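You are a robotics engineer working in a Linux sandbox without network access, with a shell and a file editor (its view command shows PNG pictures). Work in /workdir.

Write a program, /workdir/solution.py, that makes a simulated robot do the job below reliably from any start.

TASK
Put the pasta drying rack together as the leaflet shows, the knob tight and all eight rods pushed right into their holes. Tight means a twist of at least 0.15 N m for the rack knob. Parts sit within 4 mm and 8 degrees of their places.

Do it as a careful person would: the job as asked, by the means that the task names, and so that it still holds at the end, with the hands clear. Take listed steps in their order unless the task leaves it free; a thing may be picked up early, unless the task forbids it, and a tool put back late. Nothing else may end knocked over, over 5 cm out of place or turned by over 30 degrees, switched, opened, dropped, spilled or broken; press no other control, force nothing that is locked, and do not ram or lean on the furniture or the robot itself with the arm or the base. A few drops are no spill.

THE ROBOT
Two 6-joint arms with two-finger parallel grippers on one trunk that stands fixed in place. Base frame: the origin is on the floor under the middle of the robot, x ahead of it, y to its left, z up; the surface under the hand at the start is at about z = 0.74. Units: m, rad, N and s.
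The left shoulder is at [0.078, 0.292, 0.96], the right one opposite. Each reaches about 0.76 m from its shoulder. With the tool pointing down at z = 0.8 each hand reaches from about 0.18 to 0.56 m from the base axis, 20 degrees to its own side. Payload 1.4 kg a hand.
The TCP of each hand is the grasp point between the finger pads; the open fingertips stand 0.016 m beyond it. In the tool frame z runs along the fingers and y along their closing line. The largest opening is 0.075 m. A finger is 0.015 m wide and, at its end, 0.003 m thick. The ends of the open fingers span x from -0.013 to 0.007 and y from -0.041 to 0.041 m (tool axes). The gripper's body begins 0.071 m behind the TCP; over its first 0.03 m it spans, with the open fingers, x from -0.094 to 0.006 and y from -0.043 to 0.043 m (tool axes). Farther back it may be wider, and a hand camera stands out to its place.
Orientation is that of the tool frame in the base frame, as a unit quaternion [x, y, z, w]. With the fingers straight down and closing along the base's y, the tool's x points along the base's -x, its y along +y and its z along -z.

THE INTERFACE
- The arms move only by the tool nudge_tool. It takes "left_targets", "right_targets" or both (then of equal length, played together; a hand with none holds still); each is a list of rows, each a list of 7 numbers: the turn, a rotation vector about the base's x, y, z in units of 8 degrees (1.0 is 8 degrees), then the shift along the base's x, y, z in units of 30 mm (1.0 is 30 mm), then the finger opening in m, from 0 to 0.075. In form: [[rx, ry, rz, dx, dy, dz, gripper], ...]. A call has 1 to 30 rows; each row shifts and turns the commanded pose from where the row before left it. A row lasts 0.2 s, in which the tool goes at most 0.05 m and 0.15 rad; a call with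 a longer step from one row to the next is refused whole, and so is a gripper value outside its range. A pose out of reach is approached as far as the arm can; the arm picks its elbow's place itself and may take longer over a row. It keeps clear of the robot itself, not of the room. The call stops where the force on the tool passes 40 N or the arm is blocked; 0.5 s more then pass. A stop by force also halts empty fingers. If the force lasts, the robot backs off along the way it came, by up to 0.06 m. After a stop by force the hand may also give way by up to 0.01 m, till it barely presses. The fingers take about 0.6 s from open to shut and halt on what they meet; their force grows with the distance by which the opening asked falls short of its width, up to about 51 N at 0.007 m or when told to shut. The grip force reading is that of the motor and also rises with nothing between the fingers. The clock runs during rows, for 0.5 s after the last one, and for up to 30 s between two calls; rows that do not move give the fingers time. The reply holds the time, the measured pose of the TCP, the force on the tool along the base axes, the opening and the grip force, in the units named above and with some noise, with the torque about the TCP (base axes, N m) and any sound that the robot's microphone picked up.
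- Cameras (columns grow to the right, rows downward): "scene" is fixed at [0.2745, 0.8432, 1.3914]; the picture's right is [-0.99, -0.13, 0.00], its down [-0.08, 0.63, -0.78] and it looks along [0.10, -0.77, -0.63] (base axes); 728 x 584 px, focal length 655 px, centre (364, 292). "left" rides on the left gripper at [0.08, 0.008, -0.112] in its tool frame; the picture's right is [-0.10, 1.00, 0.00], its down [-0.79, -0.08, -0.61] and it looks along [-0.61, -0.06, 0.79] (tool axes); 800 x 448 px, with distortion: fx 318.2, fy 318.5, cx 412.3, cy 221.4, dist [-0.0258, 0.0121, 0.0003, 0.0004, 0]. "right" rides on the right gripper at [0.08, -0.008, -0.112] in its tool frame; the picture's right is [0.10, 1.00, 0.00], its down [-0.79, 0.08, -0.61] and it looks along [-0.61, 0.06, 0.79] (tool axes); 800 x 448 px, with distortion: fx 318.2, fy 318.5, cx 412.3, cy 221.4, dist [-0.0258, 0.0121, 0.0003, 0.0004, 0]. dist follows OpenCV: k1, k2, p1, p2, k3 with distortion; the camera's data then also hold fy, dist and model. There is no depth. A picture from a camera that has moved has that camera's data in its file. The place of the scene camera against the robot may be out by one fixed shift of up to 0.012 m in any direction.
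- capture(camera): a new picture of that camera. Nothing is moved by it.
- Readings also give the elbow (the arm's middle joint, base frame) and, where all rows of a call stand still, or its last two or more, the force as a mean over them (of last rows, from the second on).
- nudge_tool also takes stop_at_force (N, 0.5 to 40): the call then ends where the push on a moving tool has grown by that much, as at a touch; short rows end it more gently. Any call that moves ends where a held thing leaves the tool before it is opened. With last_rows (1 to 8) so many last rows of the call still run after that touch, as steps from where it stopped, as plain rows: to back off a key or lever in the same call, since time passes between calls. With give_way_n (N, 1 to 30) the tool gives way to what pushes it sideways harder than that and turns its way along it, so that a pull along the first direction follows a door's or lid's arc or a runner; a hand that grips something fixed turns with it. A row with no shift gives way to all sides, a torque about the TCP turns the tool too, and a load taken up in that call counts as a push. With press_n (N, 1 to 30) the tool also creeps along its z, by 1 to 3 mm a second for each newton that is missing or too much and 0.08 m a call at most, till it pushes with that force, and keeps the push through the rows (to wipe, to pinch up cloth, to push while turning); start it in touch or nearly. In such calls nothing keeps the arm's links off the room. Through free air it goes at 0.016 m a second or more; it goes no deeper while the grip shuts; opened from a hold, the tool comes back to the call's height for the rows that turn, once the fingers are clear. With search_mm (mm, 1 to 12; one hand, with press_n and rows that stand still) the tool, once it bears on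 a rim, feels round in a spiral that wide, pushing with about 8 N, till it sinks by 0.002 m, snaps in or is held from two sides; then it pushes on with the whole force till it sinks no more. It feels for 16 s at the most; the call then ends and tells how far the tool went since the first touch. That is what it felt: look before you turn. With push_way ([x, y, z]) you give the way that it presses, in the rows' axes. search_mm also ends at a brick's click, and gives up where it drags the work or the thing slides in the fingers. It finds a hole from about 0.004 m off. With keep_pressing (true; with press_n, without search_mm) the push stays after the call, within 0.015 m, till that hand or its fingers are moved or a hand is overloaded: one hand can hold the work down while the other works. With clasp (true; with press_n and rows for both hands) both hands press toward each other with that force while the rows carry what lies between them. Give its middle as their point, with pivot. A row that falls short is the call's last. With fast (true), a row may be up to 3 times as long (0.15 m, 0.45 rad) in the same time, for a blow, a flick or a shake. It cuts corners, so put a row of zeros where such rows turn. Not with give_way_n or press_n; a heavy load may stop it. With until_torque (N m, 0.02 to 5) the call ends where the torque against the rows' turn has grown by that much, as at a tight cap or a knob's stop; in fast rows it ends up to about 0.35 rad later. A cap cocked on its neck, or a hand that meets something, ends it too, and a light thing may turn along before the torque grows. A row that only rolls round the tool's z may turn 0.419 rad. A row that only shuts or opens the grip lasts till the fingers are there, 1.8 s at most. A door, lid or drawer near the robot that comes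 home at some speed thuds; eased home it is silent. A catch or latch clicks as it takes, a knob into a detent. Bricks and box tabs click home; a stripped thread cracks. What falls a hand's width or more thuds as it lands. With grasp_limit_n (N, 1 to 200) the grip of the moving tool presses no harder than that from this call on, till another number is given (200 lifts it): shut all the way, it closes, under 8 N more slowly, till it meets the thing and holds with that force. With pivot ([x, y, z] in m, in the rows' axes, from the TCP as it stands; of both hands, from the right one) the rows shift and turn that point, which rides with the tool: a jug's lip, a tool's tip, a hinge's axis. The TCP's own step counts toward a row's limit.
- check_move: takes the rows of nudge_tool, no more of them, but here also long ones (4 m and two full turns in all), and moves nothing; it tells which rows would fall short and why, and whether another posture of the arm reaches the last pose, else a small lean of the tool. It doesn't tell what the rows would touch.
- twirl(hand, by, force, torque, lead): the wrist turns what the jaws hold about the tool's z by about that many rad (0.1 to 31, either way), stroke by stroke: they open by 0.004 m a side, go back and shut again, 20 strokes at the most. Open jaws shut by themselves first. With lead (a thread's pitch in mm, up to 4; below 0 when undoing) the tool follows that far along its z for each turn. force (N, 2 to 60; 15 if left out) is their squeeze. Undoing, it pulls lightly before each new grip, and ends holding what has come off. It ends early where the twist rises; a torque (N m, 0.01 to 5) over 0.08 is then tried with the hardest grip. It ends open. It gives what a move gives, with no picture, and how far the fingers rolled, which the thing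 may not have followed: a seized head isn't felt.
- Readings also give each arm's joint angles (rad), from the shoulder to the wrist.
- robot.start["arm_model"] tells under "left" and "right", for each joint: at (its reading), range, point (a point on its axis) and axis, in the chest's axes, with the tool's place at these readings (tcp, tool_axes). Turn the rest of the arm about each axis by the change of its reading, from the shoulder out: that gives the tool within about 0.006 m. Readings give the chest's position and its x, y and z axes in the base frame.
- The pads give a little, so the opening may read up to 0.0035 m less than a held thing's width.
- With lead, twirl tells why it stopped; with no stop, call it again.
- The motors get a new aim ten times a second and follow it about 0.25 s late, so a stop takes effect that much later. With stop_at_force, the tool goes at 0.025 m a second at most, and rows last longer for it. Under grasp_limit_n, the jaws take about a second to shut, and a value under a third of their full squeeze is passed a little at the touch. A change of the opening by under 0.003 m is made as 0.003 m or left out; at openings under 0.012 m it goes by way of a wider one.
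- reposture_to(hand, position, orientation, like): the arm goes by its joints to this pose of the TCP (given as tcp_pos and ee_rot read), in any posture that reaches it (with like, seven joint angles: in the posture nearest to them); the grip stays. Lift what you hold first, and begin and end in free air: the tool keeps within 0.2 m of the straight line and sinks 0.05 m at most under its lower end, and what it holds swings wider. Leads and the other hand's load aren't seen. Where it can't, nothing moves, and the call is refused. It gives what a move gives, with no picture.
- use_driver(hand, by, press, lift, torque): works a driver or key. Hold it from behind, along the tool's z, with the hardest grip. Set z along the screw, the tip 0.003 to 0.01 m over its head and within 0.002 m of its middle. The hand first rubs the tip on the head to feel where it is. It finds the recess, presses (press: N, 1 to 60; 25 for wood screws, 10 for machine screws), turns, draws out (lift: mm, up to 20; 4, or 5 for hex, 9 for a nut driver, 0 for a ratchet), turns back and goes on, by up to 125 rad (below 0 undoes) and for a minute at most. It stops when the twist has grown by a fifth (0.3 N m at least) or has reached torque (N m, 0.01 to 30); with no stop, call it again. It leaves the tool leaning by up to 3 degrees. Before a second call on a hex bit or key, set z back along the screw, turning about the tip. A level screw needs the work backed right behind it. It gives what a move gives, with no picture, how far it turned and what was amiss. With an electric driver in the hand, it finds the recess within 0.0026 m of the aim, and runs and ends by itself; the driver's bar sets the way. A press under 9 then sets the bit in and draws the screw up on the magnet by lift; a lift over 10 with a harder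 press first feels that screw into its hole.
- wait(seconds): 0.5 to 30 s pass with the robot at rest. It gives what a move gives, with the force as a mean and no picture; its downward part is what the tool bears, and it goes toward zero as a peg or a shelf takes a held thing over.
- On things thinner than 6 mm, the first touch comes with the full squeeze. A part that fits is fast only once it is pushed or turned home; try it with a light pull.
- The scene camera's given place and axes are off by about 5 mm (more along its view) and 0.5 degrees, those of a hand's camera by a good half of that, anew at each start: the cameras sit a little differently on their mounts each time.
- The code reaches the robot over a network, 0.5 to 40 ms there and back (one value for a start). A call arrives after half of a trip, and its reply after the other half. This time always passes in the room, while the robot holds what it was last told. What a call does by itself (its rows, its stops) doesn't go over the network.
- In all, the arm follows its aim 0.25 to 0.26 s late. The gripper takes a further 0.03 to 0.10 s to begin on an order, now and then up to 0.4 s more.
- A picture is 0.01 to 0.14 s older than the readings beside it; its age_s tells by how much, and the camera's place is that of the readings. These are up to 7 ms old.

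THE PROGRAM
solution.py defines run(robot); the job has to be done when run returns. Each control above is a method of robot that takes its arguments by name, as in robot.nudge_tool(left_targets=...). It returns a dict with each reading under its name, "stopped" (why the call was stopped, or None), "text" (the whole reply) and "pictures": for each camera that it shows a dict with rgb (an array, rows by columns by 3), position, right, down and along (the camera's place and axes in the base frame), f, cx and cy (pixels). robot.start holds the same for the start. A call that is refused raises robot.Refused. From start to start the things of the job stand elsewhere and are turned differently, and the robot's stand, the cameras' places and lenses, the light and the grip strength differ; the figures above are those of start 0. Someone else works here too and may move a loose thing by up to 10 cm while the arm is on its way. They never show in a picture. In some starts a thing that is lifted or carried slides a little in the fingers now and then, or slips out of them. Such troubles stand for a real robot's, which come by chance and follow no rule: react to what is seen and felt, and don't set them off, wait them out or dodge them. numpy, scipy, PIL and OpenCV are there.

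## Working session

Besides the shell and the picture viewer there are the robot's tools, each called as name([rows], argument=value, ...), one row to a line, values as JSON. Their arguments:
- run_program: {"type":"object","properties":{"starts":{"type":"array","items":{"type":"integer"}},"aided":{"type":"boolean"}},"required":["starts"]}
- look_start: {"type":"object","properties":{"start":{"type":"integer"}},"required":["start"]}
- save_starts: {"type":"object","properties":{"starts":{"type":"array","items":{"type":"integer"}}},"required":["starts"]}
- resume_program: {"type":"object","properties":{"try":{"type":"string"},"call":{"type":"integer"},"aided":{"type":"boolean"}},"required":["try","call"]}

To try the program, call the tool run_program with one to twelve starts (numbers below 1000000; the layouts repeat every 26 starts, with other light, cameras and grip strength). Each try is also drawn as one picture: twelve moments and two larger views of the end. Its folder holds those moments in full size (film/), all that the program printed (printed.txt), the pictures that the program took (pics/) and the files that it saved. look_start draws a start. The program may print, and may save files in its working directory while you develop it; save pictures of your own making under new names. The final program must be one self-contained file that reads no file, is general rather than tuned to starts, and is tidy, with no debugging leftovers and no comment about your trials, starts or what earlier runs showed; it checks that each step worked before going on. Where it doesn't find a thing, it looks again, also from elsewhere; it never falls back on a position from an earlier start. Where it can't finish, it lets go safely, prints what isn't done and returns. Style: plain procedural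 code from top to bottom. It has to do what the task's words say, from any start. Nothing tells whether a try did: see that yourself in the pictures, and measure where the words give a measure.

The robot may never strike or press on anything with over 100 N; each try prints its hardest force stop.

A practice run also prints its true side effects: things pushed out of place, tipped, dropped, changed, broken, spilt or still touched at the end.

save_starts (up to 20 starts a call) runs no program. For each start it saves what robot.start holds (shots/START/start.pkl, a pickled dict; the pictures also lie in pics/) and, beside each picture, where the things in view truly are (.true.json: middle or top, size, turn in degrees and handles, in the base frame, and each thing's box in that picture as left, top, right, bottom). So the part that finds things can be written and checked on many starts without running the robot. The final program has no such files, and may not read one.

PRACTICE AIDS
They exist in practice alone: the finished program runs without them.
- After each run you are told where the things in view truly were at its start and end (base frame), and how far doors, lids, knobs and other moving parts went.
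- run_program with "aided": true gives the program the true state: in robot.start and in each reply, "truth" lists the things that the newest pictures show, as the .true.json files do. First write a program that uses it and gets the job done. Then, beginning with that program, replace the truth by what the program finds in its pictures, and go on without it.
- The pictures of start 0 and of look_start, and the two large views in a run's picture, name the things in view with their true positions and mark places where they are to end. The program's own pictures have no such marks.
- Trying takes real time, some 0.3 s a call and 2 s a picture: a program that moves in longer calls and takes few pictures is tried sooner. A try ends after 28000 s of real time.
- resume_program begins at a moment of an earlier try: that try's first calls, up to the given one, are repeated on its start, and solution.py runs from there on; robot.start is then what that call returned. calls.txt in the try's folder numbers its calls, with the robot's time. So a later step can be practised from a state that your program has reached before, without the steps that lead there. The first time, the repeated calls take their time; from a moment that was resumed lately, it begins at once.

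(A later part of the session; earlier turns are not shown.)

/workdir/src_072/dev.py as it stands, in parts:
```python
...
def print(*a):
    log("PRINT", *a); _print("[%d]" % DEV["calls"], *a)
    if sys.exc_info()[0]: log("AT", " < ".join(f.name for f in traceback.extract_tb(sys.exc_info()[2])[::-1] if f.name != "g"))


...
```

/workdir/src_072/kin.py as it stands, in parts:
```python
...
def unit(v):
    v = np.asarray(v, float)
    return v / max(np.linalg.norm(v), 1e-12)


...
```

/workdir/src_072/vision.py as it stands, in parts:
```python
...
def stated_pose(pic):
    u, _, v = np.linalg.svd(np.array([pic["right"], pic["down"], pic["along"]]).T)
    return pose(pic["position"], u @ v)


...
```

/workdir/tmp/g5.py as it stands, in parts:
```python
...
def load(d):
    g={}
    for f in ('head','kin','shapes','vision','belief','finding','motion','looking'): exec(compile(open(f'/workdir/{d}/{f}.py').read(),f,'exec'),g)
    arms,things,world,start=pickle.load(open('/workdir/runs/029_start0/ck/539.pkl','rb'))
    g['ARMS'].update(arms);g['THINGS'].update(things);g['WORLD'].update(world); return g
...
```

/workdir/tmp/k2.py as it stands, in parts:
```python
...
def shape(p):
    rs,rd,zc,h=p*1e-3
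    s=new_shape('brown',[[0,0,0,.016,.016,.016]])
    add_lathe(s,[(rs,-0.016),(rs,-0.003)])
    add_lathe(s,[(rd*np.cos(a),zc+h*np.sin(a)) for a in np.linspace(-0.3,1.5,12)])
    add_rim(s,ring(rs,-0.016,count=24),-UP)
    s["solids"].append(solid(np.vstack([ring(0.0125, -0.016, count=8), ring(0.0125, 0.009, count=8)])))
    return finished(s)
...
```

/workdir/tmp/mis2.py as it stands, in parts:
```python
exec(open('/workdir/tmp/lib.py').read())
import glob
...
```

View /workdir/tmp/a.png

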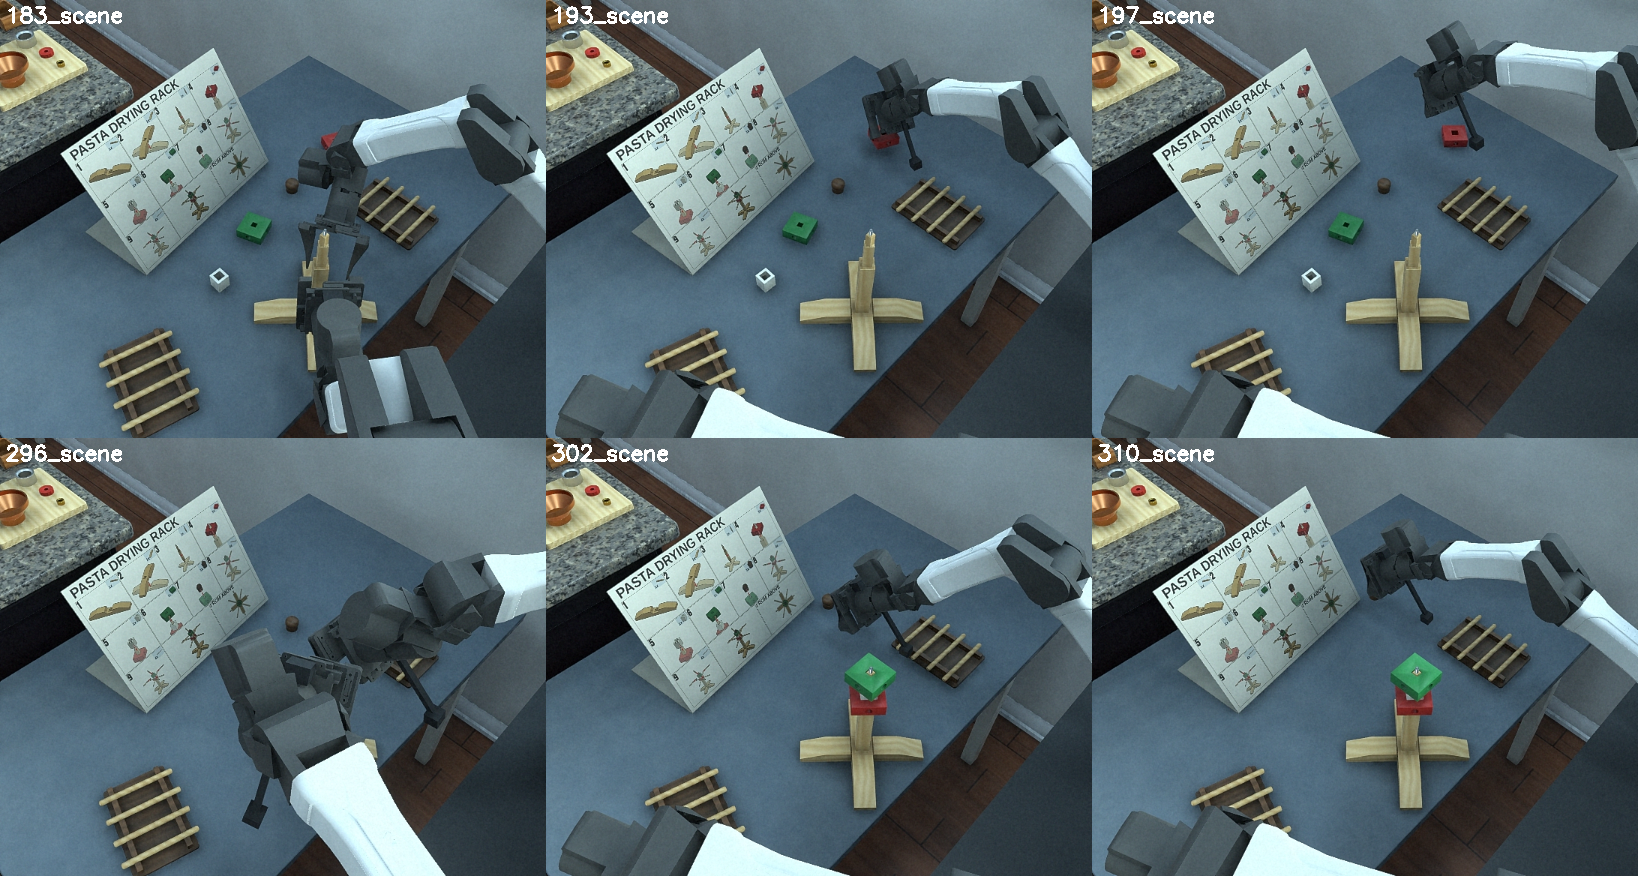

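run_program(starts=[367,368,369,370,371,372,373,374,375,376,377,378], aided=false)

```text
start 367: the program ran to its end; ended at 971 s after 683 calls; force stops 0; side effects: none; picture: runs/073_start367/film.png
truly, at the start (base frame, m): lower foot bar middle [0.5, 0.038, 0.754], turned -6.0 degrees; upper foot bar middle [0.325, -0.072, 0.754], turned 82.0 degrees; rack post middle [0.536, 0.122, 0.753], turned -95.0 degrees; red hub middle [0.468, -0.213, 0.752], turned -93.0 degrees; green hub middle [0.613, -0.061, 0.752], turned -156.0 degrees; drying rod middle [0.39, 0.345, 0.759], turned -100.0 degrees; drying rod middle [0.431, 0.337, 0.759], turned -100.0 degrees; drying rod middle [0.473, 0.33, 0.759], turned -100.0 degrees; drying rod middle [0.515, 0.323, 0.759], turned -100.0 degrees; drying rod middle [0.434, -0.408, 0.759], turned -122.0 degrees; drying rod middle [0.47, -0.43, 0.759], turned -122.0 degrees; drying rod middle [0.506, -0.453, 0.759], turned -122.0 degrees; drying rod middle [0.542, -0.475, 0.759], turned -122.0 degrees; rack knob middle [0.538, -0.243, 0.756], turned -18.0 degrees; rod rest middle [0.488, -0.441, 0.75], turned -122.0 degrees; rod rest middle [0.452, 0.334, 0.75], turned -100.0 degrees
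truly, at the end (base frame, m): lower foot bar middle [0.45, 0.015, 0.754], turned 47.0 degrees; upper foot bar middle [0.45, 0.015, 0.754], turned 137.0 degrees; rack post middle [0.45, 0.015, 0.876], turned -44.0 degrees; red hub middle [0.45, 0.015, 0.93], turned 46.0 degrees; white spacer middle [0.45, 0.016, 0.959], turned -44.0 degrees; green hub middle [0.45, 0.016, 0.988], turned -89.0 degrees; drying rod middle [0.393, -0.042, 0.926], turned -135.0 degrees; drying rod middle [0.508, -0.041, 0.926], turned -44.0 degrees; drying rod middle [0.531, 0.017, 0.984], turned 1.0 degrees; drying rod middle [0.45, 0.097, 0.984], turned 90.0 degrees; drying rod middle [0.507, 0.074, 0.926], turned 46.0 degrees; drying rod middle [0.392, 0.072, 0.926], turned 136.0 degrees; drying rod middle [0.369, 0.015, 0.984], turned -180.0 degrees; drying rod middle [0.45, -0.065, 0.984], turned -90.0 degrees; rack knob middle [0.45, 0.015, 1.016], turned 59.0 degrees; rod rest middle [0.453, 0.333, 0.75], turned -100.0 degrees
Setback: a move was stopped: stopped in row 5 (left hand): the held thing left the tool; the commanded pose is now the measured one
The rack is together, its knob tight and its eight rods home.

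start 368: the program ran to its end; ended at 1008 s after 688 calls; force stops 0; side effects: none; picture: runs/073_start368/film.png
truly, at the start (base frame, m): lower foot bar middle [0.507, -0.07, 0.754], turned -83.0 degrees; upper foot bar middle [0.367, -0.021, 0.754], turned -91.0 degrees; rack post middle [0.456, 0.168, 0.753], turned -76.0 degrees; red hub middle [0.494, -0.268, 0.752], turned -145.0 degrees; white spacer middle [0.692, -0.365, 0.757], turned 123.0 degrees; green hub middle [0.616, 0.0, 0.752], turned 20.0 degrees; drying rod middle [0.446, 0.339, 0.759], turned -101.0 degrees; drying rod middle [0.487, 0.331, 0.759], turned -101.0 degrees; drying rod middle [0.529, 0.322, 0.759], turned -101.0 degrees; drying rod middle [0.57, 0.314, 0.759], turned -101.0 degrees; drying rod middle [0.367, -0.448, 0.759], turned -81.0 degrees; drying rod middle [0.408, -0.441, 0.759], turned -81.0 degrees; drying rod middle [0.45, -0.434, 0.759], turned -81.0 degrees; drying rod middle [0.492, -0.428, 0.759], turned -81.0 degrees; rack knob middle [0.579, -0.146, 0.756], turned 156.0 degrees; rod rest middle [0.508, 0.326, 0.75], turned -101.0 degrees
truly, at the end (base frame, m): lower foot bar middle [0.418, 0.004, 0.754], turned -44.0 degrees; upper foot bar middle [0.418, 0.004, 0.754], turned -133.0 degrees; rack post middle [0.418, 0.004, 0.876], turned -44.0 degrees; red hub middle [0.418, 0.004, 0.93], turned 45.0 degrees; white spacer middle [0.418, 0.004, 0.959], turned -135.0 degrees; green hub middle [0.418, 0.004, 0.988], turned -179.0 degrees; drying rod middle [0.36, -0.053, 0.926], turned -135.0 degrees; drying rod middle [0.475, -0.053, 0.926], turned -45.0 degrees; drying rod middle [0.499, 0.004, 0.984], turned 0.0 degrees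; drying rod middle [0.418, 0.085, 0.984], turned 90.0 degrees; drying rod middle [0.474, 0.063, 0.926], turned -134.0 degrees; drying rod middle [0.36, 0.061, 0.926], turned -45.0 degrees; drying rod middle [0.337, 0.004, 0.984], turned 0.0 degrees; drying rod middle [0.419, -0.077, 0.984], turned 90.0 degrees; rack knob middle [0.418, 0.004, 1.016], turned -127.0 degrees; rod rest middle [0.427, -0.438, 0.75], turned -81.0 degrees
Setback: the lower foot bar is not where it was
Setback: a move was stopped: stopped in row 6 (right hand): the held thing left the tool; the commanded pose is now the measured one
The rack is together, its knob tight and its eight rods home.

start 369: the program ran to its end; ended at 1045 s after 710 calls; force stops 0; side effects: none; picture: runs/073_start369/film.png
truly, at the start (base frame, m): lower foot bar middle [0.491, -0.12, 0.754], turned 92.0 degrees; upper foot bar middle [0.405, -0.113, 0.754], turned -94.0 degrees; rack post middle [0.513, 0.175, 0.753], turned -101.0 degrees; red hub middle [0.573, 0.038, 0.752], turned 134.0 degrees; white spacer middle [0.571, -0.115, 0.757], turned -55.0 degrees; green hub middle [0.752, -0.314, 0.752], turned -91.0 degrees; drying rod middle [0.503, 0.368, 0.759], turned -125.0 degrees; drying rod middle [0.538, 0.343, 0.759], turned -125.0 degrees; drying rod middle [0.573, 0.319, 0.759], turned -125.0 degrees; drying rod middle [0.607, 0.294, 0.759], turned -125.0 degrees; drying rod middle [0.366, -0.428, 0.759], turned -93.0 degrees; drying rod middle [0.407, -0.43, 0.759], turned -93.0 degrees; drying rod middle [0.45, -0.432, 0.759], turned -93.0 degrees; drying rod middle [0.492, -0.434, 0.759], turned -93.0 degrees; rack knob middle [0.554, -0.348, 0.756], turned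 5.0 degrees; rod rest middle [0.429, -0.431, 0.75], turned -93.0 degrees
truly, at the end (base frame, m): lower foot bar middle [0.411, -0.006, 0.754], turned 137.0 degrees; upper foot bar middle [0.411, -0.006, 0.754], turned -133.0 degrees; rack post middle [0.411, -0.006, 0.876], turned -44.0 degrees; red hub middle [0.411, -0.006, 0.93], turned -134.0 degrees; white spacer middle [0.411, -0.006, 0.959], turned 45.0 degrees; green hub middle [0.411, -0.007, 0.988], turned 0.0 degrees; drying rod middle [0.353, -0.063, 0.926], turned -136.0 degrees; drying rod middle [0.468, -0.064, 0.926], turned -45.0 degrees; drying rod middle [0.492, -0.008, 0.984], turned -1.0 degrees; drying rod middle [0.411, 0.074, 0.985], turned 90.0 degrees; drying rod middle [0.469, 0.051, 0.926], turned -136.0 degrees; drying rod middle [0.354, 0.051, 0.926], turned -45.0 degrees; drying rod middle [0.33, -0.005, 0.984], turned -1.0 degrees; drying rod middle [0.412, -0.088, 0.984], turned 91.0 degrees; rack knob middle [0.411, -0.006, 1.016], turned 103.0 degrees; rod rest middle [0.428, -0.431, 0.75], turned -93.0 degrees
Setback: a move was stopped: stopped in row 4 (right hand): the held thing left the tool; the commanded pose is now the measured one
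Setback: a move was stopped: stopped in row 4 (left hand): the held thing left the tool; the commanded pose is now the measured one
The rack is together, its knob tight and its eight rods home.

start 370: the program ran to its end; ended at 1001 s after 693 calls; force stops 0; side effects: none; picture: runs/073_start370/film.png
truly, at the start (base frame, m): lower foot bar middle [0.552, 0.181, 0.754], turned 9.0 degrees; upper foot bar middle [0.394, -0.008, 0.754], turned 81.0 degrees; rack post middle [0.447, 0.251, 0.753], turned -90.0 degrees; red hub middle [0.672, -0.251, 0.752], turned 58.0 degrees; white spacer middle [0.268, -0.198, 0.757], turned 85.0 degrees; green hub middle [0.653, 0.059, 0.752], turned 59.0 degrees; drying rod middle [0.469, 0.352, 0.759], turned -70.0 degrees; drying rod middle [0.508, 0.366, 0.759], turned -70.0 degrees; drying rod middle [0.549, 0.38, 0.759], turned -70.0 degrees; drying rod middle [0.588, 0.394, 0.759], turned -70.0 degrees; drying rod middle [0.341, -0.352, 0.759], turned -85.0 degrees; drying rod middle [0.382, -0.348, 0.759], turned -85.0 degrees; drying rod middle [0.425, -0.345, 0.759], turned -85.0 degrees; drying rod middle [0.467, -0.341, 0.759], turned -85.0 degrees; rack knob middle [0.563, -0.132, 0.756], turned 12.0 degrees; rod rest middle [0.404, -0.347, 0.75], turned -85.0 degrees
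truly, at the end (base frame, m): lower foot bar middle [0.399, 0.0, 0.754], turned 136.0 degrees; upper foot bar middle [0.399, 0.0, 0.754], turned 47.0 degrees; rack post middle [0.399, 0.0, 0.876], turned -45.0 degrees; red hub middle [0.399, 0.0, 0.93], turned -135.0 degrees; white spacer middle [0.399, 0.0, 0.959], turned -135.0 degrees; green hub middle [0.4, 0.0, 0.988], turned 180.0 degrees; drying rod middle [0.342, -0.058, 0.926], turned 46.0 degrees; drying rod middle [0.456, -0.058, 0.926], turned 135.0 degrees; drying rod middle [0.481, -0.001, 0.984], turned 179.0 degrees; drying rod middle [0.4, 0.081, 0.985], turned -91.0 degrees; drying rod middle [0.457, 0.057, 0.926], turned -135.0 degrees; drying rod middle [0.342, 0.057, 0.926], turned -45.0 degrees; drying rod middle [0.318, 0.001, 0.984], turned 0.0 degrees; drying rod middle [0.399, -0.081, 0.984], turned 89.0 degrees; rack knob middle [0.399, 0.0, 1.016], turned 89.0 degrees; rod rest middle [0.401, -0.347, 0.75], turned -86.0 degrees
Setback: the red hub is not where it was
The rack is together, its knob tight and its eight rods home.

start 371: the program ran to its end; ended at 935 s after 632 calls; force stops 0; side effects: none; picture: runs/073_start371/film.png
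truly, at the start (base frame, m): lower foot bar middle [0.572, 0.023, 0.754], turned 2.0 degrees; upper foot bar middle [0.478, 0.137, 0.754], turned 1.0 degrees; rack post middle [0.403, 0.233, 0.753], turned -104.0 degrees; red hub middle [0.616, -0.122, 0.752], turned -57.0 degrees; white spacer middle [0.387, -0.095, 0.757], turned 171.0 degrees; green hub middle [0.753, -0.257, 0.752], turned -123.0 degrees; drying rod middle [0.361, 0.394, 0.759], turned -103.0 degrees; drying rod middle [0.402, 0.385, 0.759], turned -103.0 degrees; drying rod middle [0.444, 0.376, 0.759], turned -103.0 degrees; drying rod middle [0.485, 0.366, 0.759], turned -103.0 degrees; drying rod middle [0.433, -0.31, 0.759], turned -87.0 degrees; drying rod middle [0.475, -0.308, 0.759], turned -87.0 degrees; drying rod middle [0.518, -0.306, 0.759], turned -87.0 degrees; drying rod middle [0.56, -0.305, 0.759], turned -87.0 degrees; rack knob middle [0.634, -0.224, 0.756], turned -101.0 degrees; rod rest middle [0.423, 0.38, 0.75], turned -103.0 degrees
truly, at the end (base frame, m): lower foot bar middle [0.397, 0.008, 0.754], turned 136.0 degrees; upper foot bar middle [0.397, 0.008, 0.754], turned 47.0 degrees; rack post middle [0.398, 0.008, 0.876], turned -44.0 degrees; red hub middle [0.398, 0.008, 0.93], turned 46.0 degrees; white spacer middle [0.397, 0.007, 0.959], turned -134.0 degrees; green hub middle [0.397, 0.007, 0.988], turned 1.0 degrees; drying rod middle [0.342, -0.051, 0.926], turned -133.0 degrees; drying rod middle [0.457, -0.048, 0.926], turned -43.0 degrees; drying rod middle [0.478, 0.008, 0.984], turned 0.0 degrees; drying rod middle [0.396, 0.088, 0.984], turned 90.0 degrees; drying rod middle [0.453, 0.068, 0.926], turned -133.0 degrees; drying rod middle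 [0.338, 0.063, 0.926], turned -42.0 degrees; drying rod middle [0.316, 0.006, 0.984], turned -179.0 degrees; rack knob middle [0.398, 0.008, 1.016], turned 5.0 degrees; rod rest middle [0.423, 0.38, 0.75], turned -103.0 degrees; rod rest middle [0.496, -0.308, 0.75], turned -87.0 degrees
The rack is together, its knob tight and its eight rods home.

start 372: the program ran to its end; ended at 1064 s after 781 calls; force stops 0; side effects: none; picture: runs/073_start372/film.png
truly, at the start (base frame, m): lower foot bar middle [0.594, 0.026, 0.754], turned -166.0 degrees; upper foot bar middle [0.402, 0.05, 0.754], turned -98.0 degrees; rack post middle [0.503, 0.235, 0.753], turned -103.0 degrees; red hub middle [0.506, -0.154, 0.752], turned 35.0 degrees; white spacer middle [0.49, -0.067, 0.757], turned -55.0 degrees; green hub middle [0.628, -0.189, 0.752], turned -33.0 degrees; drying rod middle [0.41, 0.403, 0.759], turned -103.0 degrees; drying rod middle [0.451, 0.394, 0.759], turned -103.0 degrees; drying rod middle [0.493, 0.384, 0.759], turned -103.0 degrees; drying rod middle [0.534, 0.375, 0.759], turned -103.0 degrees; drying rod middle [0.377, -0.316, 0.759], turned -115.0 degrees; drying rod middle [0.415, -0.334, 0.759], turned -115.0 degrees; drying rod middle [0.453, -0.352, 0.759], turned -115.0 degrees; drying rod middle [0.491, -0.37, 0.759], turned -115.0 degrees; rack knob middle [0.634, -0.344, 0.756], turned 130.0 degrees; rod rest middle [0.434, -0.343, 0.75], turned -115.0 degrees
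truly, at the end (base frame, m): lower foot bar middle [0.418, 0.006, 0.754], turned -45.0 degrees; upper foot bar middle [0.418, 0.005, 0.754], turned 45.0 degrees; rack post middle [0.418, 0.005, 0.876], turned -45.0 degrees; red hub middle [0.418, 0.005, 0.93], turned 134.0 degrees; white spacer middle [0.418, 0.005, 0.959], turned 44.0 degrees; green hub middle [0.418, 0.005, 0.988], turned 91.0 degrees; drying rod middle [0.359, -0.05, 0.926], turned -137.0 degrees; drying rod middle [0.474, -0.054, 0.926], turned -47.0 degrees; drying rod middle [0.499, 0.007, 0.984], turned 1.0 degrees; drying rod middle [0.415, 0.086, 0.984], turned 92.0 degrees; drying rod middle [0.477, 0.061, 0.926], turned 44.0 degrees; drying rod middle [0.363, 0.064, 0.926], turned 133.0 degrees; drying rod middle [0.337, 0.003, 0.984], turned -178.0 degrees; drying rod middle [0.42, -0.076, 0.984], turned -89.0 degrees; rack knob middle [0.418, 0.005, 1.016], turned -107.0 degrees; rod rest middle [0.433, -0.343, 0.75], turned -115.0 degrees
Setback: the lower foot bar is not where it was
Setback: the lower foot bar is not where it was
The rack is together, its knob tight and its eight rods home.

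start 373: the program ran to its end; ended at 968 s after 658 calls; force stops 0; side effects: none; picture: runs/073_start373/film.png
truly, at the start (base frame, m): lower foot bar middle [0.37, -0.069, 0.754], turned 95.0 degrees; upper foot bar middle [0.5, -0.058, 0.754], turned -81.0 degrees; rack post middle [0.462, 0.11, 0.753], turned -91.0 degrees; red hub middle [0.395, -0.318, 0.752], turned -85.0 degrees; white spacer middle [0.703, -0.057, 0.757], turned 160.0 degrees; green hub middle [0.626, -0.214, 0.752], turned -157.0 degrees; drying rod middle [0.468, 0.246, 0.759], turned -70.0 degrees; drying rod middle [0.507, 0.26, 0.759], turned -70.0 degrees; drying rod middle [0.548, 0.274, 0.759], turned -70.0 degrees; drying rod middle [0.587, 0.288, 0.759], turned -70.0 degrees; drying rod middle [0.409, -0.513, 0.759], turned -56.0 degrees; drying rod middle [0.444, -0.489, 0.759], turned -56.0 degrees; drying rod middle [0.48, -0.465, 0.759], turned -56.0 degrees; drying rod middle [0.514, -0.442, 0.759], turned -56.0 degrees; rack knob middle [0.644, -0.321, 0.756], turned 136.0 degrees; rod rest middle [0.527, 0.267, 0.75], turned -70.0 degrees
truly, at the end (base frame, m): lower foot bar middle [0.411, -0.008, 0.754], turned 137.0 degrees; upper foot bar middle [0.411, -0.008, 0.754], turned -132.0 degrees; rack post middle [0.411, -0.008, 0.876], turned -43.0 degrees; red hub middle [0.411, -0.009, 0.93], turned 47.0 degrees; white spacer middle [0.411, -0.008, 0.959], turned -44.0 degrees; green hub middle [0.411, -0.009, 0.988], turned -88.0 degrees; drying rod middle [0.355, -0.068, 0.926], turned 47.0 degrees; drying rod middle [0.47, -0.064, 0.926], turned 137.0 degrees; drying rod middle [0.492, -0.006, 0.984], turned -178.0 degrees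; drying rod middle [0.409, 0.072, 0.984], turned -88.0 degrees; drying rod middle [0.466, 0.051, 0.926], turned -132.0 degrees; drying rod middle [0.352, 0.047, 0.926], turned -43.0 degrees; drying rod middle [0.33, -0.011, 0.984], turned 2.0 degrees; drying rod middle [0.414, -0.089, 0.984], turned 92.0 degrees; rack knob middle [0.411, -0.008, 1.016], turned -137.0 degrees; rod rest middle [0.463, -0.476, 0.75], turned -56.0 degrees
Setback: the upper foot bar is not where it was
The rack is together, its knob tight and its eight rods home.

start 374: the program ran to its end; ended at 971 s after 672 calls; force stops 0; side effects: none; picture: runs/073_start374/film.png
truly, at the start (base frame, m): lower foot bar middle [0.535, 0.069, 0.754], turned -91.0 degrees; upper foot bar middle [0.426, 0.059, 0.754], turned 77.0 degrees; rack post middle [0.535, 0.243, 0.753], turned -90.0 degrees; red hub middle [0.641, 0.089, 0.752], turned 99.0 degrees; white spacer middle [0.341, -0.234, 0.757], turned -48.0 degrees; green hub middle [0.672, -0.226, 0.752], turned 43.0 degrees; drying rod middle [0.473, 0.395, 0.759], turned -112.0 degrees; drying rod middle [0.512, 0.379, 0.759], turned -112.0 degrees; drying rod middle [0.552, 0.363, 0.759], turned -112.0 degrees; drying rod middle [0.591, 0.347, 0.759], turned -112.0 degrees; drying rod middle [0.419, -0.239, 0.759], turned -100.0 degrees; drying rod middle [0.46, -0.246, 0.759], turned -100.0 degrees; drying rod middle [0.502, -0.253, 0.759], turned -100.0 degrees; drying rod middle [0.544, -0.26, 0.759], turned -100.0 degrees; rack knob middle [0.639, -0.029, 0.756], turned 6.0 degrees; rod rest middle [0.481, -0.249, 0.75], turned -100.0 degrees
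truly, at the end (base frame, m): lower foot bar middle [0.429, 0.021, 0.754], turned 137.0 degrees; upper foot bar middle [0.429, 0.021, 0.754], turned -132.0 degrees; rack post middle [0.429, 0.021, 0.876], turned -44.0 degrees; red hub middle [0.429, 0.021, 0.93], turned 135.0 degrees; white spacer middle [0.429, 0.021, 0.959], turned 46.0 degrees; green hub middle [0.429, 0.021, 0.988], turned 91.0 degrees; drying rod middle [0.371, -0.036, 0.926], turned -136.0 degrees; drying rod middle [0.485, -0.037, 0.926], turned -46.0 degrees; drying rod middle [0.51, 0.022, 0.984], turned 0.0 degrees; drying rod middle [0.428, 0.102, 0.984], turned 90.0 degrees; drying rod middle [0.486, 0.079, 0.926], turned 45.0 degrees; drying rod middle [0.372, 0.079, 0.926], turned 134.0 degrees; drying rod middle [0.347, 0.021, 0.984], turned -180.0 degrees; drying rod middle [0.429, -0.06, 0.984], turned -90.0 degrees; rack knob middle [0.429, 0.021, 1.016], turned 52.0 degrees; rod rest middle [0.481, -0.25, 0.75], turned -100.0 degrees
The rack is together, its knob tight and its eight rods home.

start 375: the program ran to its end; ended at 1002 s after 688 calls; force stops 0; side effects: none; picture: runs/073_start375/film.png
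truly, at the start (base frame, m): lower foot bar middle [0.507, -0.181, 0.754], turned 175.0 degrees; upper foot bar middle [0.446, -0.071, 0.754], turned -9.0 degrees; rack post middle [0.5, 0.084, 0.753], turned -91.0 degrees; red hub middle [0.35, -0.294, 0.752], turned 108.0 degrees; white spacer middle [0.346, -0.442, 0.757], turned -148.0 degrees; green hub middle [0.325, -0.176, 0.752], turned -138.0 degrees; drying rod middle [0.448, 0.27, 0.759], turned -117.0 degrees; drying rod middle [0.486, 0.252, 0.759], turned -117.0 degrees; drying rod middle [0.524, 0.232, 0.759], turned -117.0 degrees; drying rod middle [0.562, 0.214, 0.759], turned -117.0 degrees; drying rod middle [0.43, -0.458, 0.759], turned -85.0 degrees; drying rod middle [0.472, -0.455, 0.759], turned -85.0 degrees; drying rod middle [0.515, -0.451, 0.759], turned -85.0 degrees; drying rod middle [0.557, -0.448, 0.759], turned -85.0 degrees; rack knob middle [0.666, -0.314, 0.756], turned 59.0 degrees; rod rest middle [0.494, -0.453, 0.75], turned -85.0 degrees
truly, at the end (base frame, m): lower foot bar middle [0.425, 0.015, 0.754], turned -44.0 degrees; upper foot bar middle [0.425, 0.015, 0.754], turned 46.0 degrees; rack post middle [0.425, 0.015, 0.876], turned 47.0 degrees; red hub middle [0.425, 0.015, 0.93], turned -43.0 degrees; white spacer middle [0.425, 0.015, 0.959], turned 47.0 degrees; green hub middle [0.425, 0.015, 0.988], turned 1.0 degrees; drying rod middle [0.37, -0.044, 0.926], turned -133.0 degrees; drying rod middle [0.484, -0.041, 0.926], turned -43.0 degrees; drying rod middle [0.506, 0.018, 0.984], turned 2.0 degrees; drying rod middle [0.424, 0.096, 0.984], turned 91.0 degrees; drying rod middle [0.482, 0.074, 0.926], turned -134.0 degrees; drying rod middle [0.366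, 0.07, 0.926], turned -43.0 degrees; drying rod middle [0.344, 0.014, 0.984], turned 1.0 degrees; drying rod middle [0.426, -0.066, 0.984], turned 91.0 degrees; rack knob middle [0.425, 0.015, 1.016], turned 145.0 degrees; rod rest middle [0.493, -0.453, 0.75], turned -84.0 degrees
The rack is together, its knob tight and its eight rods home.

start 376: the program ran to its end; ended at 1015 s after 713 calls; force stops 0; side effects: none; picture: runs/073_start376/film.png
truly, at the start (base frame, m): lower foot bar middle [0.48, -0.113, 0.754], turned -98.0 degrees; upper foot bar middle [0.599, -0.006, 0.754], turned 72.0 degrees; rack post middle [0.418, 0.157, 0.753], turned -91.0 degrees; red hub middle [0.33, 0.02, 0.752], turned 40.0 degrees; white spacer middle [0.304, -0.168, 0.757], turned -70.0 degrees; green hub middle [0.39, -0.281, 0.752], turned -7.0 degrees; drying rod middle [0.341, 0.278, 0.759], turned -87.0 degrees; drying rod middle [0.383, 0.28, 0.759], turned -87.0 degrees; drying rod middle [0.425, 0.282, 0.759], turned -87.0 degrees; drying rod middle [0.467, 0.285, 0.759], turned -87.0 degrees; drying rod middle [0.325, -0.412, 0.759], turned -119.0 degrees; drying rod middle [0.361, -0.433, 0.759], turned -119.0 degrees; drying rod middle [0.399, -0.454, 0.759], turned -119.0 degrees; drying rod middle [0.435, -0.475, 0.759], turned -119.0 degrees; rack knob middle [0.609, -0.242, 0.756], turned 164.0 degrees; rod rest middle [0.404, 0.281, 0.75], turned -87.0 degrees
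truly, at the end (base frame, m): lower foot bar middle [0.409, 0.018, 0.754], turned -43.0 degrees; upper foot bar middle [0.409, 0.018, 0.754], turned -133.0 degrees; rack post middle [0.409, 0.018, 0.876], turned -44.0 degrees; red hub middle [0.409, 0.018, 0.93], turned 136.0 degrees; white spacer middle [0.409, 0.018, 0.959], turned 46.0 degrees; green hub middle [0.41, 0.018, 0.988], turned 91.0 degrees; drying rod middle [0.353, -0.04, 0.926], turned 46.0 degrees; drying rod middle [0.467, -0.039, 0.926], turned 136.0 degrees; drying rod middle [0.49, 0.019, 0.984], turned -179.0 degrees; drying rod middle [0.408, 0.099, 0.984], turned -89.0 degrees; drying rod middle [0.351, 0.074, 0.926], turned 136.0 degrees; drying rod middle [0.466, 0.076, 0.926], turned 46.0 degrees; drying rod middle [0.328, 0.017, 0.984], turned -179.0 degrees; drying rod middle [0.412, -0.063, 0.984], turned -88.0 degrees; rack knob middle [0.409, 0.018, 1.016], turned -114.0 degrees; rod rest middle [0.379, -0.443, 0.75], turned -119.0 degrees
Setback: the rack knob is not where it was
The rack is together, its knob tight and its eight rods home.

start 377: the program ran to its end; ended at 1057 s after 715 calls; force stops 0; side effects: none; picture: runs/073_start377/film.png
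truly, at the start (base frame, m): lower foot bar middle [0.579, 0.06, 0.754], turned -106.0 degrees; upper foot bar middle [0.436, 0.053, 0.754], turned -97.0 degrees; rack post middle [0.576, 0.31, 0.753], turned -93.0 degrees; red hub middle [0.498, -0.159, 0.752], turned -91.0 degrees; white spacer middle [0.719, 0.118, 0.757], turned -144.0 degrees; green hub middle [0.699, -0.118, 0.752], turned 96.0 degrees; drying rod middle [0.453, 0.454, 0.759], turned -95.0 degrees; drying rod middle [0.495, 0.45, 0.759], turned -95.0 degrees; drying rod middle [0.538, 0.446, 0.759], turned -95.0 degrees; drying rod middle [0.58, 0.443, 0.759], turned -95.0 degrees; drying rod middle [0.426, -0.282, 0.759], turned -90.0 degrees; drying rod middle [0.468, -0.282, 0.759], turned -90.0 degrees; drying rod middle [0.511, -0.282, 0.759], turned -90.0 degrees; drying rod middle [0.553, -0.282, 0.759], turned -90.0 degrees; rack knob middle [0.692, 0.039, 0.756], turned -5.0 degrees; rod rest middle [0.517, 0.448, 0.75], turned -95.0 degrees
truly, at the end (base frame, m): lower foot bar middle [0.483, 0.012, 0.754], turned -43.0 degrees; upper foot bar middle [0.483, 0.012, 0.754], turned 47.0 degrees; rack post middle [0.483, 0.012, 0.876], turned -43.0 degrees; red hub middle [0.483, 0.012, 0.93], turned 46.0 degrees; white spacer middle [0.483, 0.012, 0.959], turned -44.0 degrees; green hub middle [0.483, 0.012, 0.988], turned -178.0 degrees; drying rod middle [0.425, -0.046, 0.926], turned -135.0 degrees; drying rod middle [0.54, -0.046, 0.926], turned -46.0 degrees; drying rod middle [0.564, 0.016, 0.984], turned 3.0 degrees; drying rod middle [0.48, 0.093, 0.984], turned 92.0 degrees; drying rod middle [0.54, 0.069, 0.926], turned 44.0 degrees; drying rod middle [0.425, 0.069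, 0.926], turned 135.0 degrees; drying rod middle [0.402, 0.009, 0.984], turned -178.0 degrees; drying rod middle [0.484, -0.069, 0.984], turned -89.0 degrees; rack knob middle [0.483, 0.012, 1.016], turned 43.0 degrees; rod rest middle [0.518, 0.448, 0.75], turned -95.0 degrees
The rack is together, its knob tight and its eight rods home.

start 378: the program ran to its end; ended at 943 s after 650 calls; force stops 0; side effects: none; picture: runs/073_start378/film.png
truly, at the start (base frame, m): lower foot bar middle [0.572, -0.025, 0.754], turned 42.0 degrees; upper foot bar middle [0.298, -0.006, 0.754], turned -90.0 degrees; rack post middle [0.416, 0.242, 0.753], turned -86.0 degrees; red hub middle [0.405, -0.008, 0.752], turned 150.0 degrees; white spacer middle [0.415, -0.086, 0.757], turned -160.0 degrees; green hub middle [0.406, 0.153, 0.752], turned -173.0 degrees; drying rod middle [0.37, 0.373, 0.759], turned -79.0 degrees; drying rod middle [0.411, 0.381, 0.759], turned -79.0 degrees; drying rod middle [0.453, 0.389, 0.759], turned -79.0 degrees; drying rod middle [0.494, 0.396, 0.759], turned -79.0 degrees; drying rod middle [0.366, -0.321, 0.759], turned -113.0 degrees; drying rod middle [0.405, -0.337, 0.759], turned -113.0 degrees; drying rod middle [0.444, -0.354, 0.759], turned -113.0 degrees; drying rod middle [0.483, -0.37, 0.759], turned -113.0 degrees; rack knob middle [0.585, -0.177, 0.756], turned -104.0 degrees; rod rest middle [0.432, 0.385, 0.75], turned -79.0 degrees
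truly, at the end (base frame, m): lower foot bar middle [0.444, 0.031, 0.754], turned 136.0 degrees; upper foot bar middle [0.444, 0.031, 0.754], turned 46.0 degrees; rack post middle [0.444, 0.031, 0.876], turned -45.0 degrees; red hub middle [0.444, 0.031, 0.93], turned -135.0 degrees; white spacer middle [0.444, 0.031, 0.959], turned -45.0 degrees; green hub middle [0.444, 0.031, 0.988], turned -90.0 degrees; drying rod middle [0.501, -0.027, 0.926], turned -45.0 degrees; drying rod middle [0.386, -0.026, 0.926], turned -136.0 degrees; drying rod middle [0.525, 0.032, 0.984], turned 1.0 degrees; drying rod middle [0.443, 0.112, 0.984], turned 90.0 degrees; drying rod middle [0.501, 0.088, 0.926], turned 45.0 degrees; drying rod middle [0.387, 0.088, 0.926], turned 134.0 degrees; drying rod middle [0.363, 0.032, 0.984], turned 179.0 degrees; drying rod middle [0.443, -0.05, 0.984], turned -90.0 degrees; rack knob middle [0.444, 0.031, 1.016], turned -26.0 degrees; rod rest middle [0.427, 0.384, 0.75], turned -80.0 degrees
The rack is together, its knob tight and its eight rods home.
```

```bash
cd /workdir; python3 - <<'E'
import glob,cv2,numpy as np
def files(r): return [f for f in sorted(glob.glob(f'runs/{r}/pics/*.png'),key=lambda f:int(f.split('/')[-1].split('_')[0])) if '/000_' not in f]
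F=files('073_start371'); print([f.split('/')[-1] for f in F[-10:]])
ims=[]
for f in [f for f in F if 'scene' not in f][-3:]+[sorted(glob.glob('runs/073_start371/film/*.png'))[-1]]:
    im=cv2.imread(f); 
    if im.shape[1]!=800: im=cv2.copyMakeBorder(cv2.resize(im,(558,448)),0,0,0,242,0)
    cv2.putText(im,f.split('/')[-1],(5,22),0,.7,(255,255,255),2); ims.append(im)
cv2.imwrite('tmp/a.png',np.vstack([np.hstack(ims[:2]),np.hstack(ims[2:])]))
ims=[]
for s in range(367,379):
    f=sorted(glob.glob(f'runs/073_start{s}/film/*.png'))[-1]
    im=cv2.imread(f); h,w=im.shape[:2]
    c=im[int(h*.1):int(h*.85),int(w*.22):int(w*.92)]; c=cv2.resize(c,(400,344)); cv2.putText(c,str(s),(5,22),0,.7,(255,255,255),2); ims.append(c)
cv2.imwrite('tmp/b.png',np.vstack([np.hstack(ims[i:i+4]) for i in (0,4,8)]))
# setbacks: a left and a right picture in a row, followed by a scene picture, without a move between
for s in (367,368,369,372):
    r=f'073_start{s}'; calls=[l.split() for l in open(f'runs/{r}/calls.txt')]; caps=[c for c in calls if c[-1]=='capture']; F=files(r)
    out=[]
    for i in range(2,len(F)):
        if 'scene' in F[i] and 'right' in F[i-1] and 'left' in F[i-2] and int(caps[i][0])-int(caps[i-2][0])==2 and float(caps[i][1])-float(caps[i-2][1])>1.2: out.append((caps[i][1],F[i].split('/')[-1]))
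    print(s,out)
E
```

```text
['622_right.png', '631_right.png', '641_left.png', '648_scene.png', '650_left.png', '653_right.png', '656_right.png', '662_scene.png', '665_left.png', '668_right.png']
367 [('41.6', '032_scene.png')]
368 [('44.3', '039_scene.png'), ('69.5', '053_scene.png')]
369 [('83.7', '059_scene.png'), ('231.3', '198_scene.png')]
372 [('154.9', '165_scene.png')]
```

View /workdir/tmp/a.png

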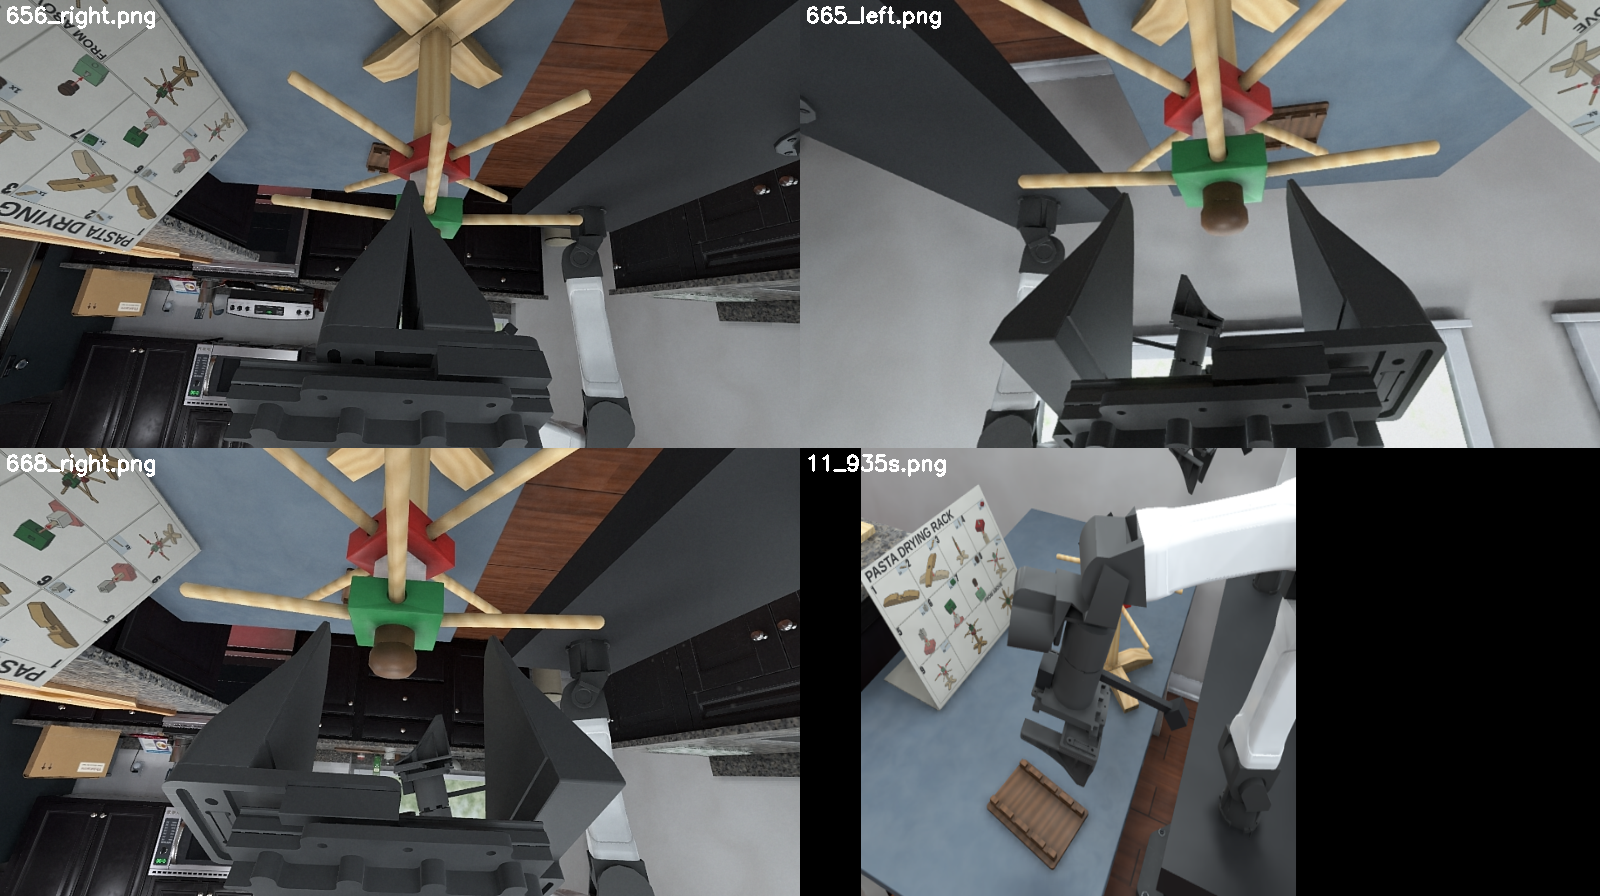

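View /workdir/tmp/b.png

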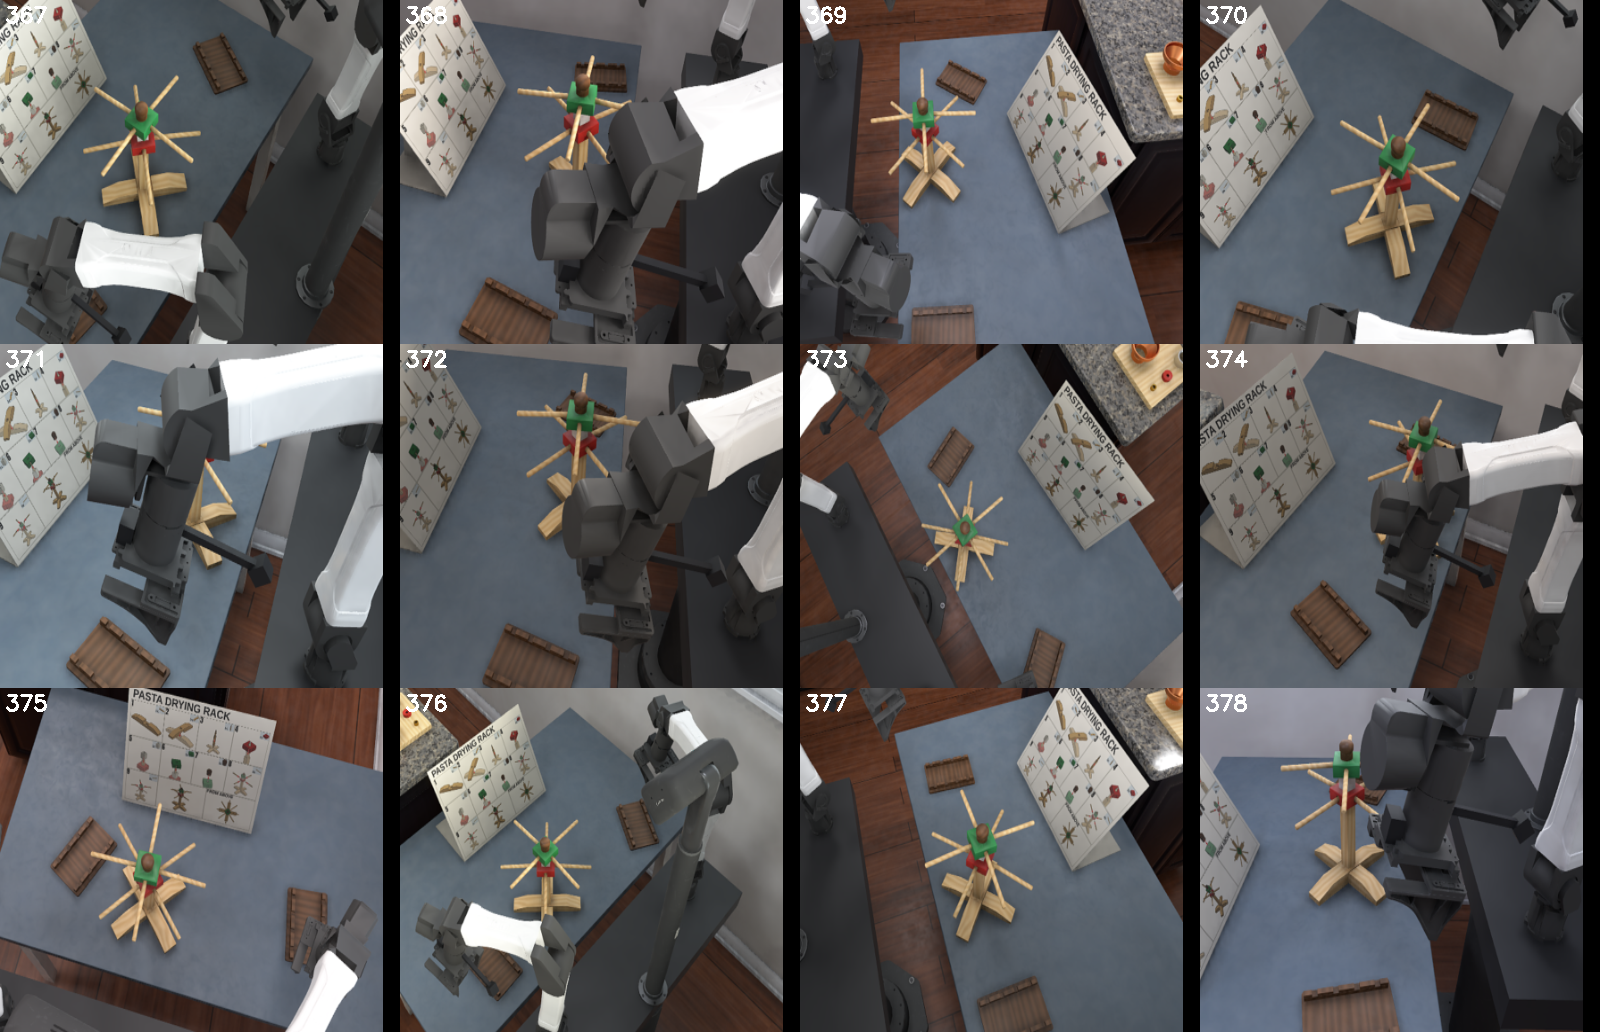

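```bash
cd /workdir; cat > tmp/m371.py <<'E'
exec(open('/workdir/tmp/lib.py').read())
from scipy.optimize import least_squares
# camera pose from the true centres/ends of the six listed rods seen in 656_right; then the unlisted rod's end
im=cv2.imread('/workdir/runs/073_start371/pics/656_right.png'); j=json.load(open('/workdir/runs/073_start371/pics/656_right.json'))
K=np.array([[j['f'],0,j['cx']],[0,j['fy'],j['cy']],[0,0,1]]); D=np.array(j['dist'])
c=np.array([.3975,.0075])
def end(x,y,z):
    d=unit(np.array([x,y])-c); return [*(np.array([x,y])+.07*d), z-.003]
X=np.array([end(.457,-.048,.926),end(.342,-.051,.926),end(.478,.008,.984),end(.316,.006,.984),end(.453,.068,.926),end(.338,.063,.926),[.3975,.0075-.0295,.988],[.3975+.0417*0,.0075-.0417,.918]])
uv=np.array([[290,76],[590,96],[271,199],[583,220],[345,189],[507,200]],float)
R0=np.array([j['right'],j['down'],j['along']]); r0=cv2.Rodrigues(R0)[0].ravel(); t0=-R0@j['position']
def res(p): return np.append((cv2.projectPoints(X[:6],p[:3],p[3:],K,D)[0][:,0]-uv).ravel(),(p[3:]-t0)/.01)
s=least_squares(res,np.append(r0,t0)); print('residual px',s.fun[:12])
for radial in (.077,.081,.085):
    P=np.array([[c[0]+.001,c[1]-radial-.07,.981]]); print(radial,cv2.projectPoints(P,s.x[:3],s.x[3:],K,D)[0].ravel())
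cv2.imwrite('/workdir/tmp/c.png',cv2.resize(im[95:175,400:480],None,fx=6,fy=6,interpolation=cv2.INTER_CUBIC))
import glob
ims=[]
for s,f in ((367,'032'),(368,'053'),(369,'059'),(369,'198'),(372,'165')):
    F=sorted(glob.glob(f'/workdir/runs/073_start{s}/pics/*_scene.png')); i=[k for k,g in enumerate(F) if g.split('/')[-1].startswith(f)][0]
    col=[]
    for g in (F[i-1],F[i]):
        a=cv2.resize(cv2.imread(g),(400,321)); cv2.putText(a,'%d %s'%(s,g.split('/')[-1][:3]),(5,22),0,.7,(255,255,255),2); col.append(a)
    ims.append(np.vstack(col))
cv2.imwrite('/workdir/tmp/a.png',np.hstack(ims))
E
python3 tmp/m371.py
```

```text
residual px [-1.782  0.094  1.412 -0.339  1.581 -0.202 -1.23   1.157  2.079  0.075 -1.755 -1.083]
0.077 [448.665 125.008]
0.081 [449.811 120.661]
0.085 [451.012 116.108]
```

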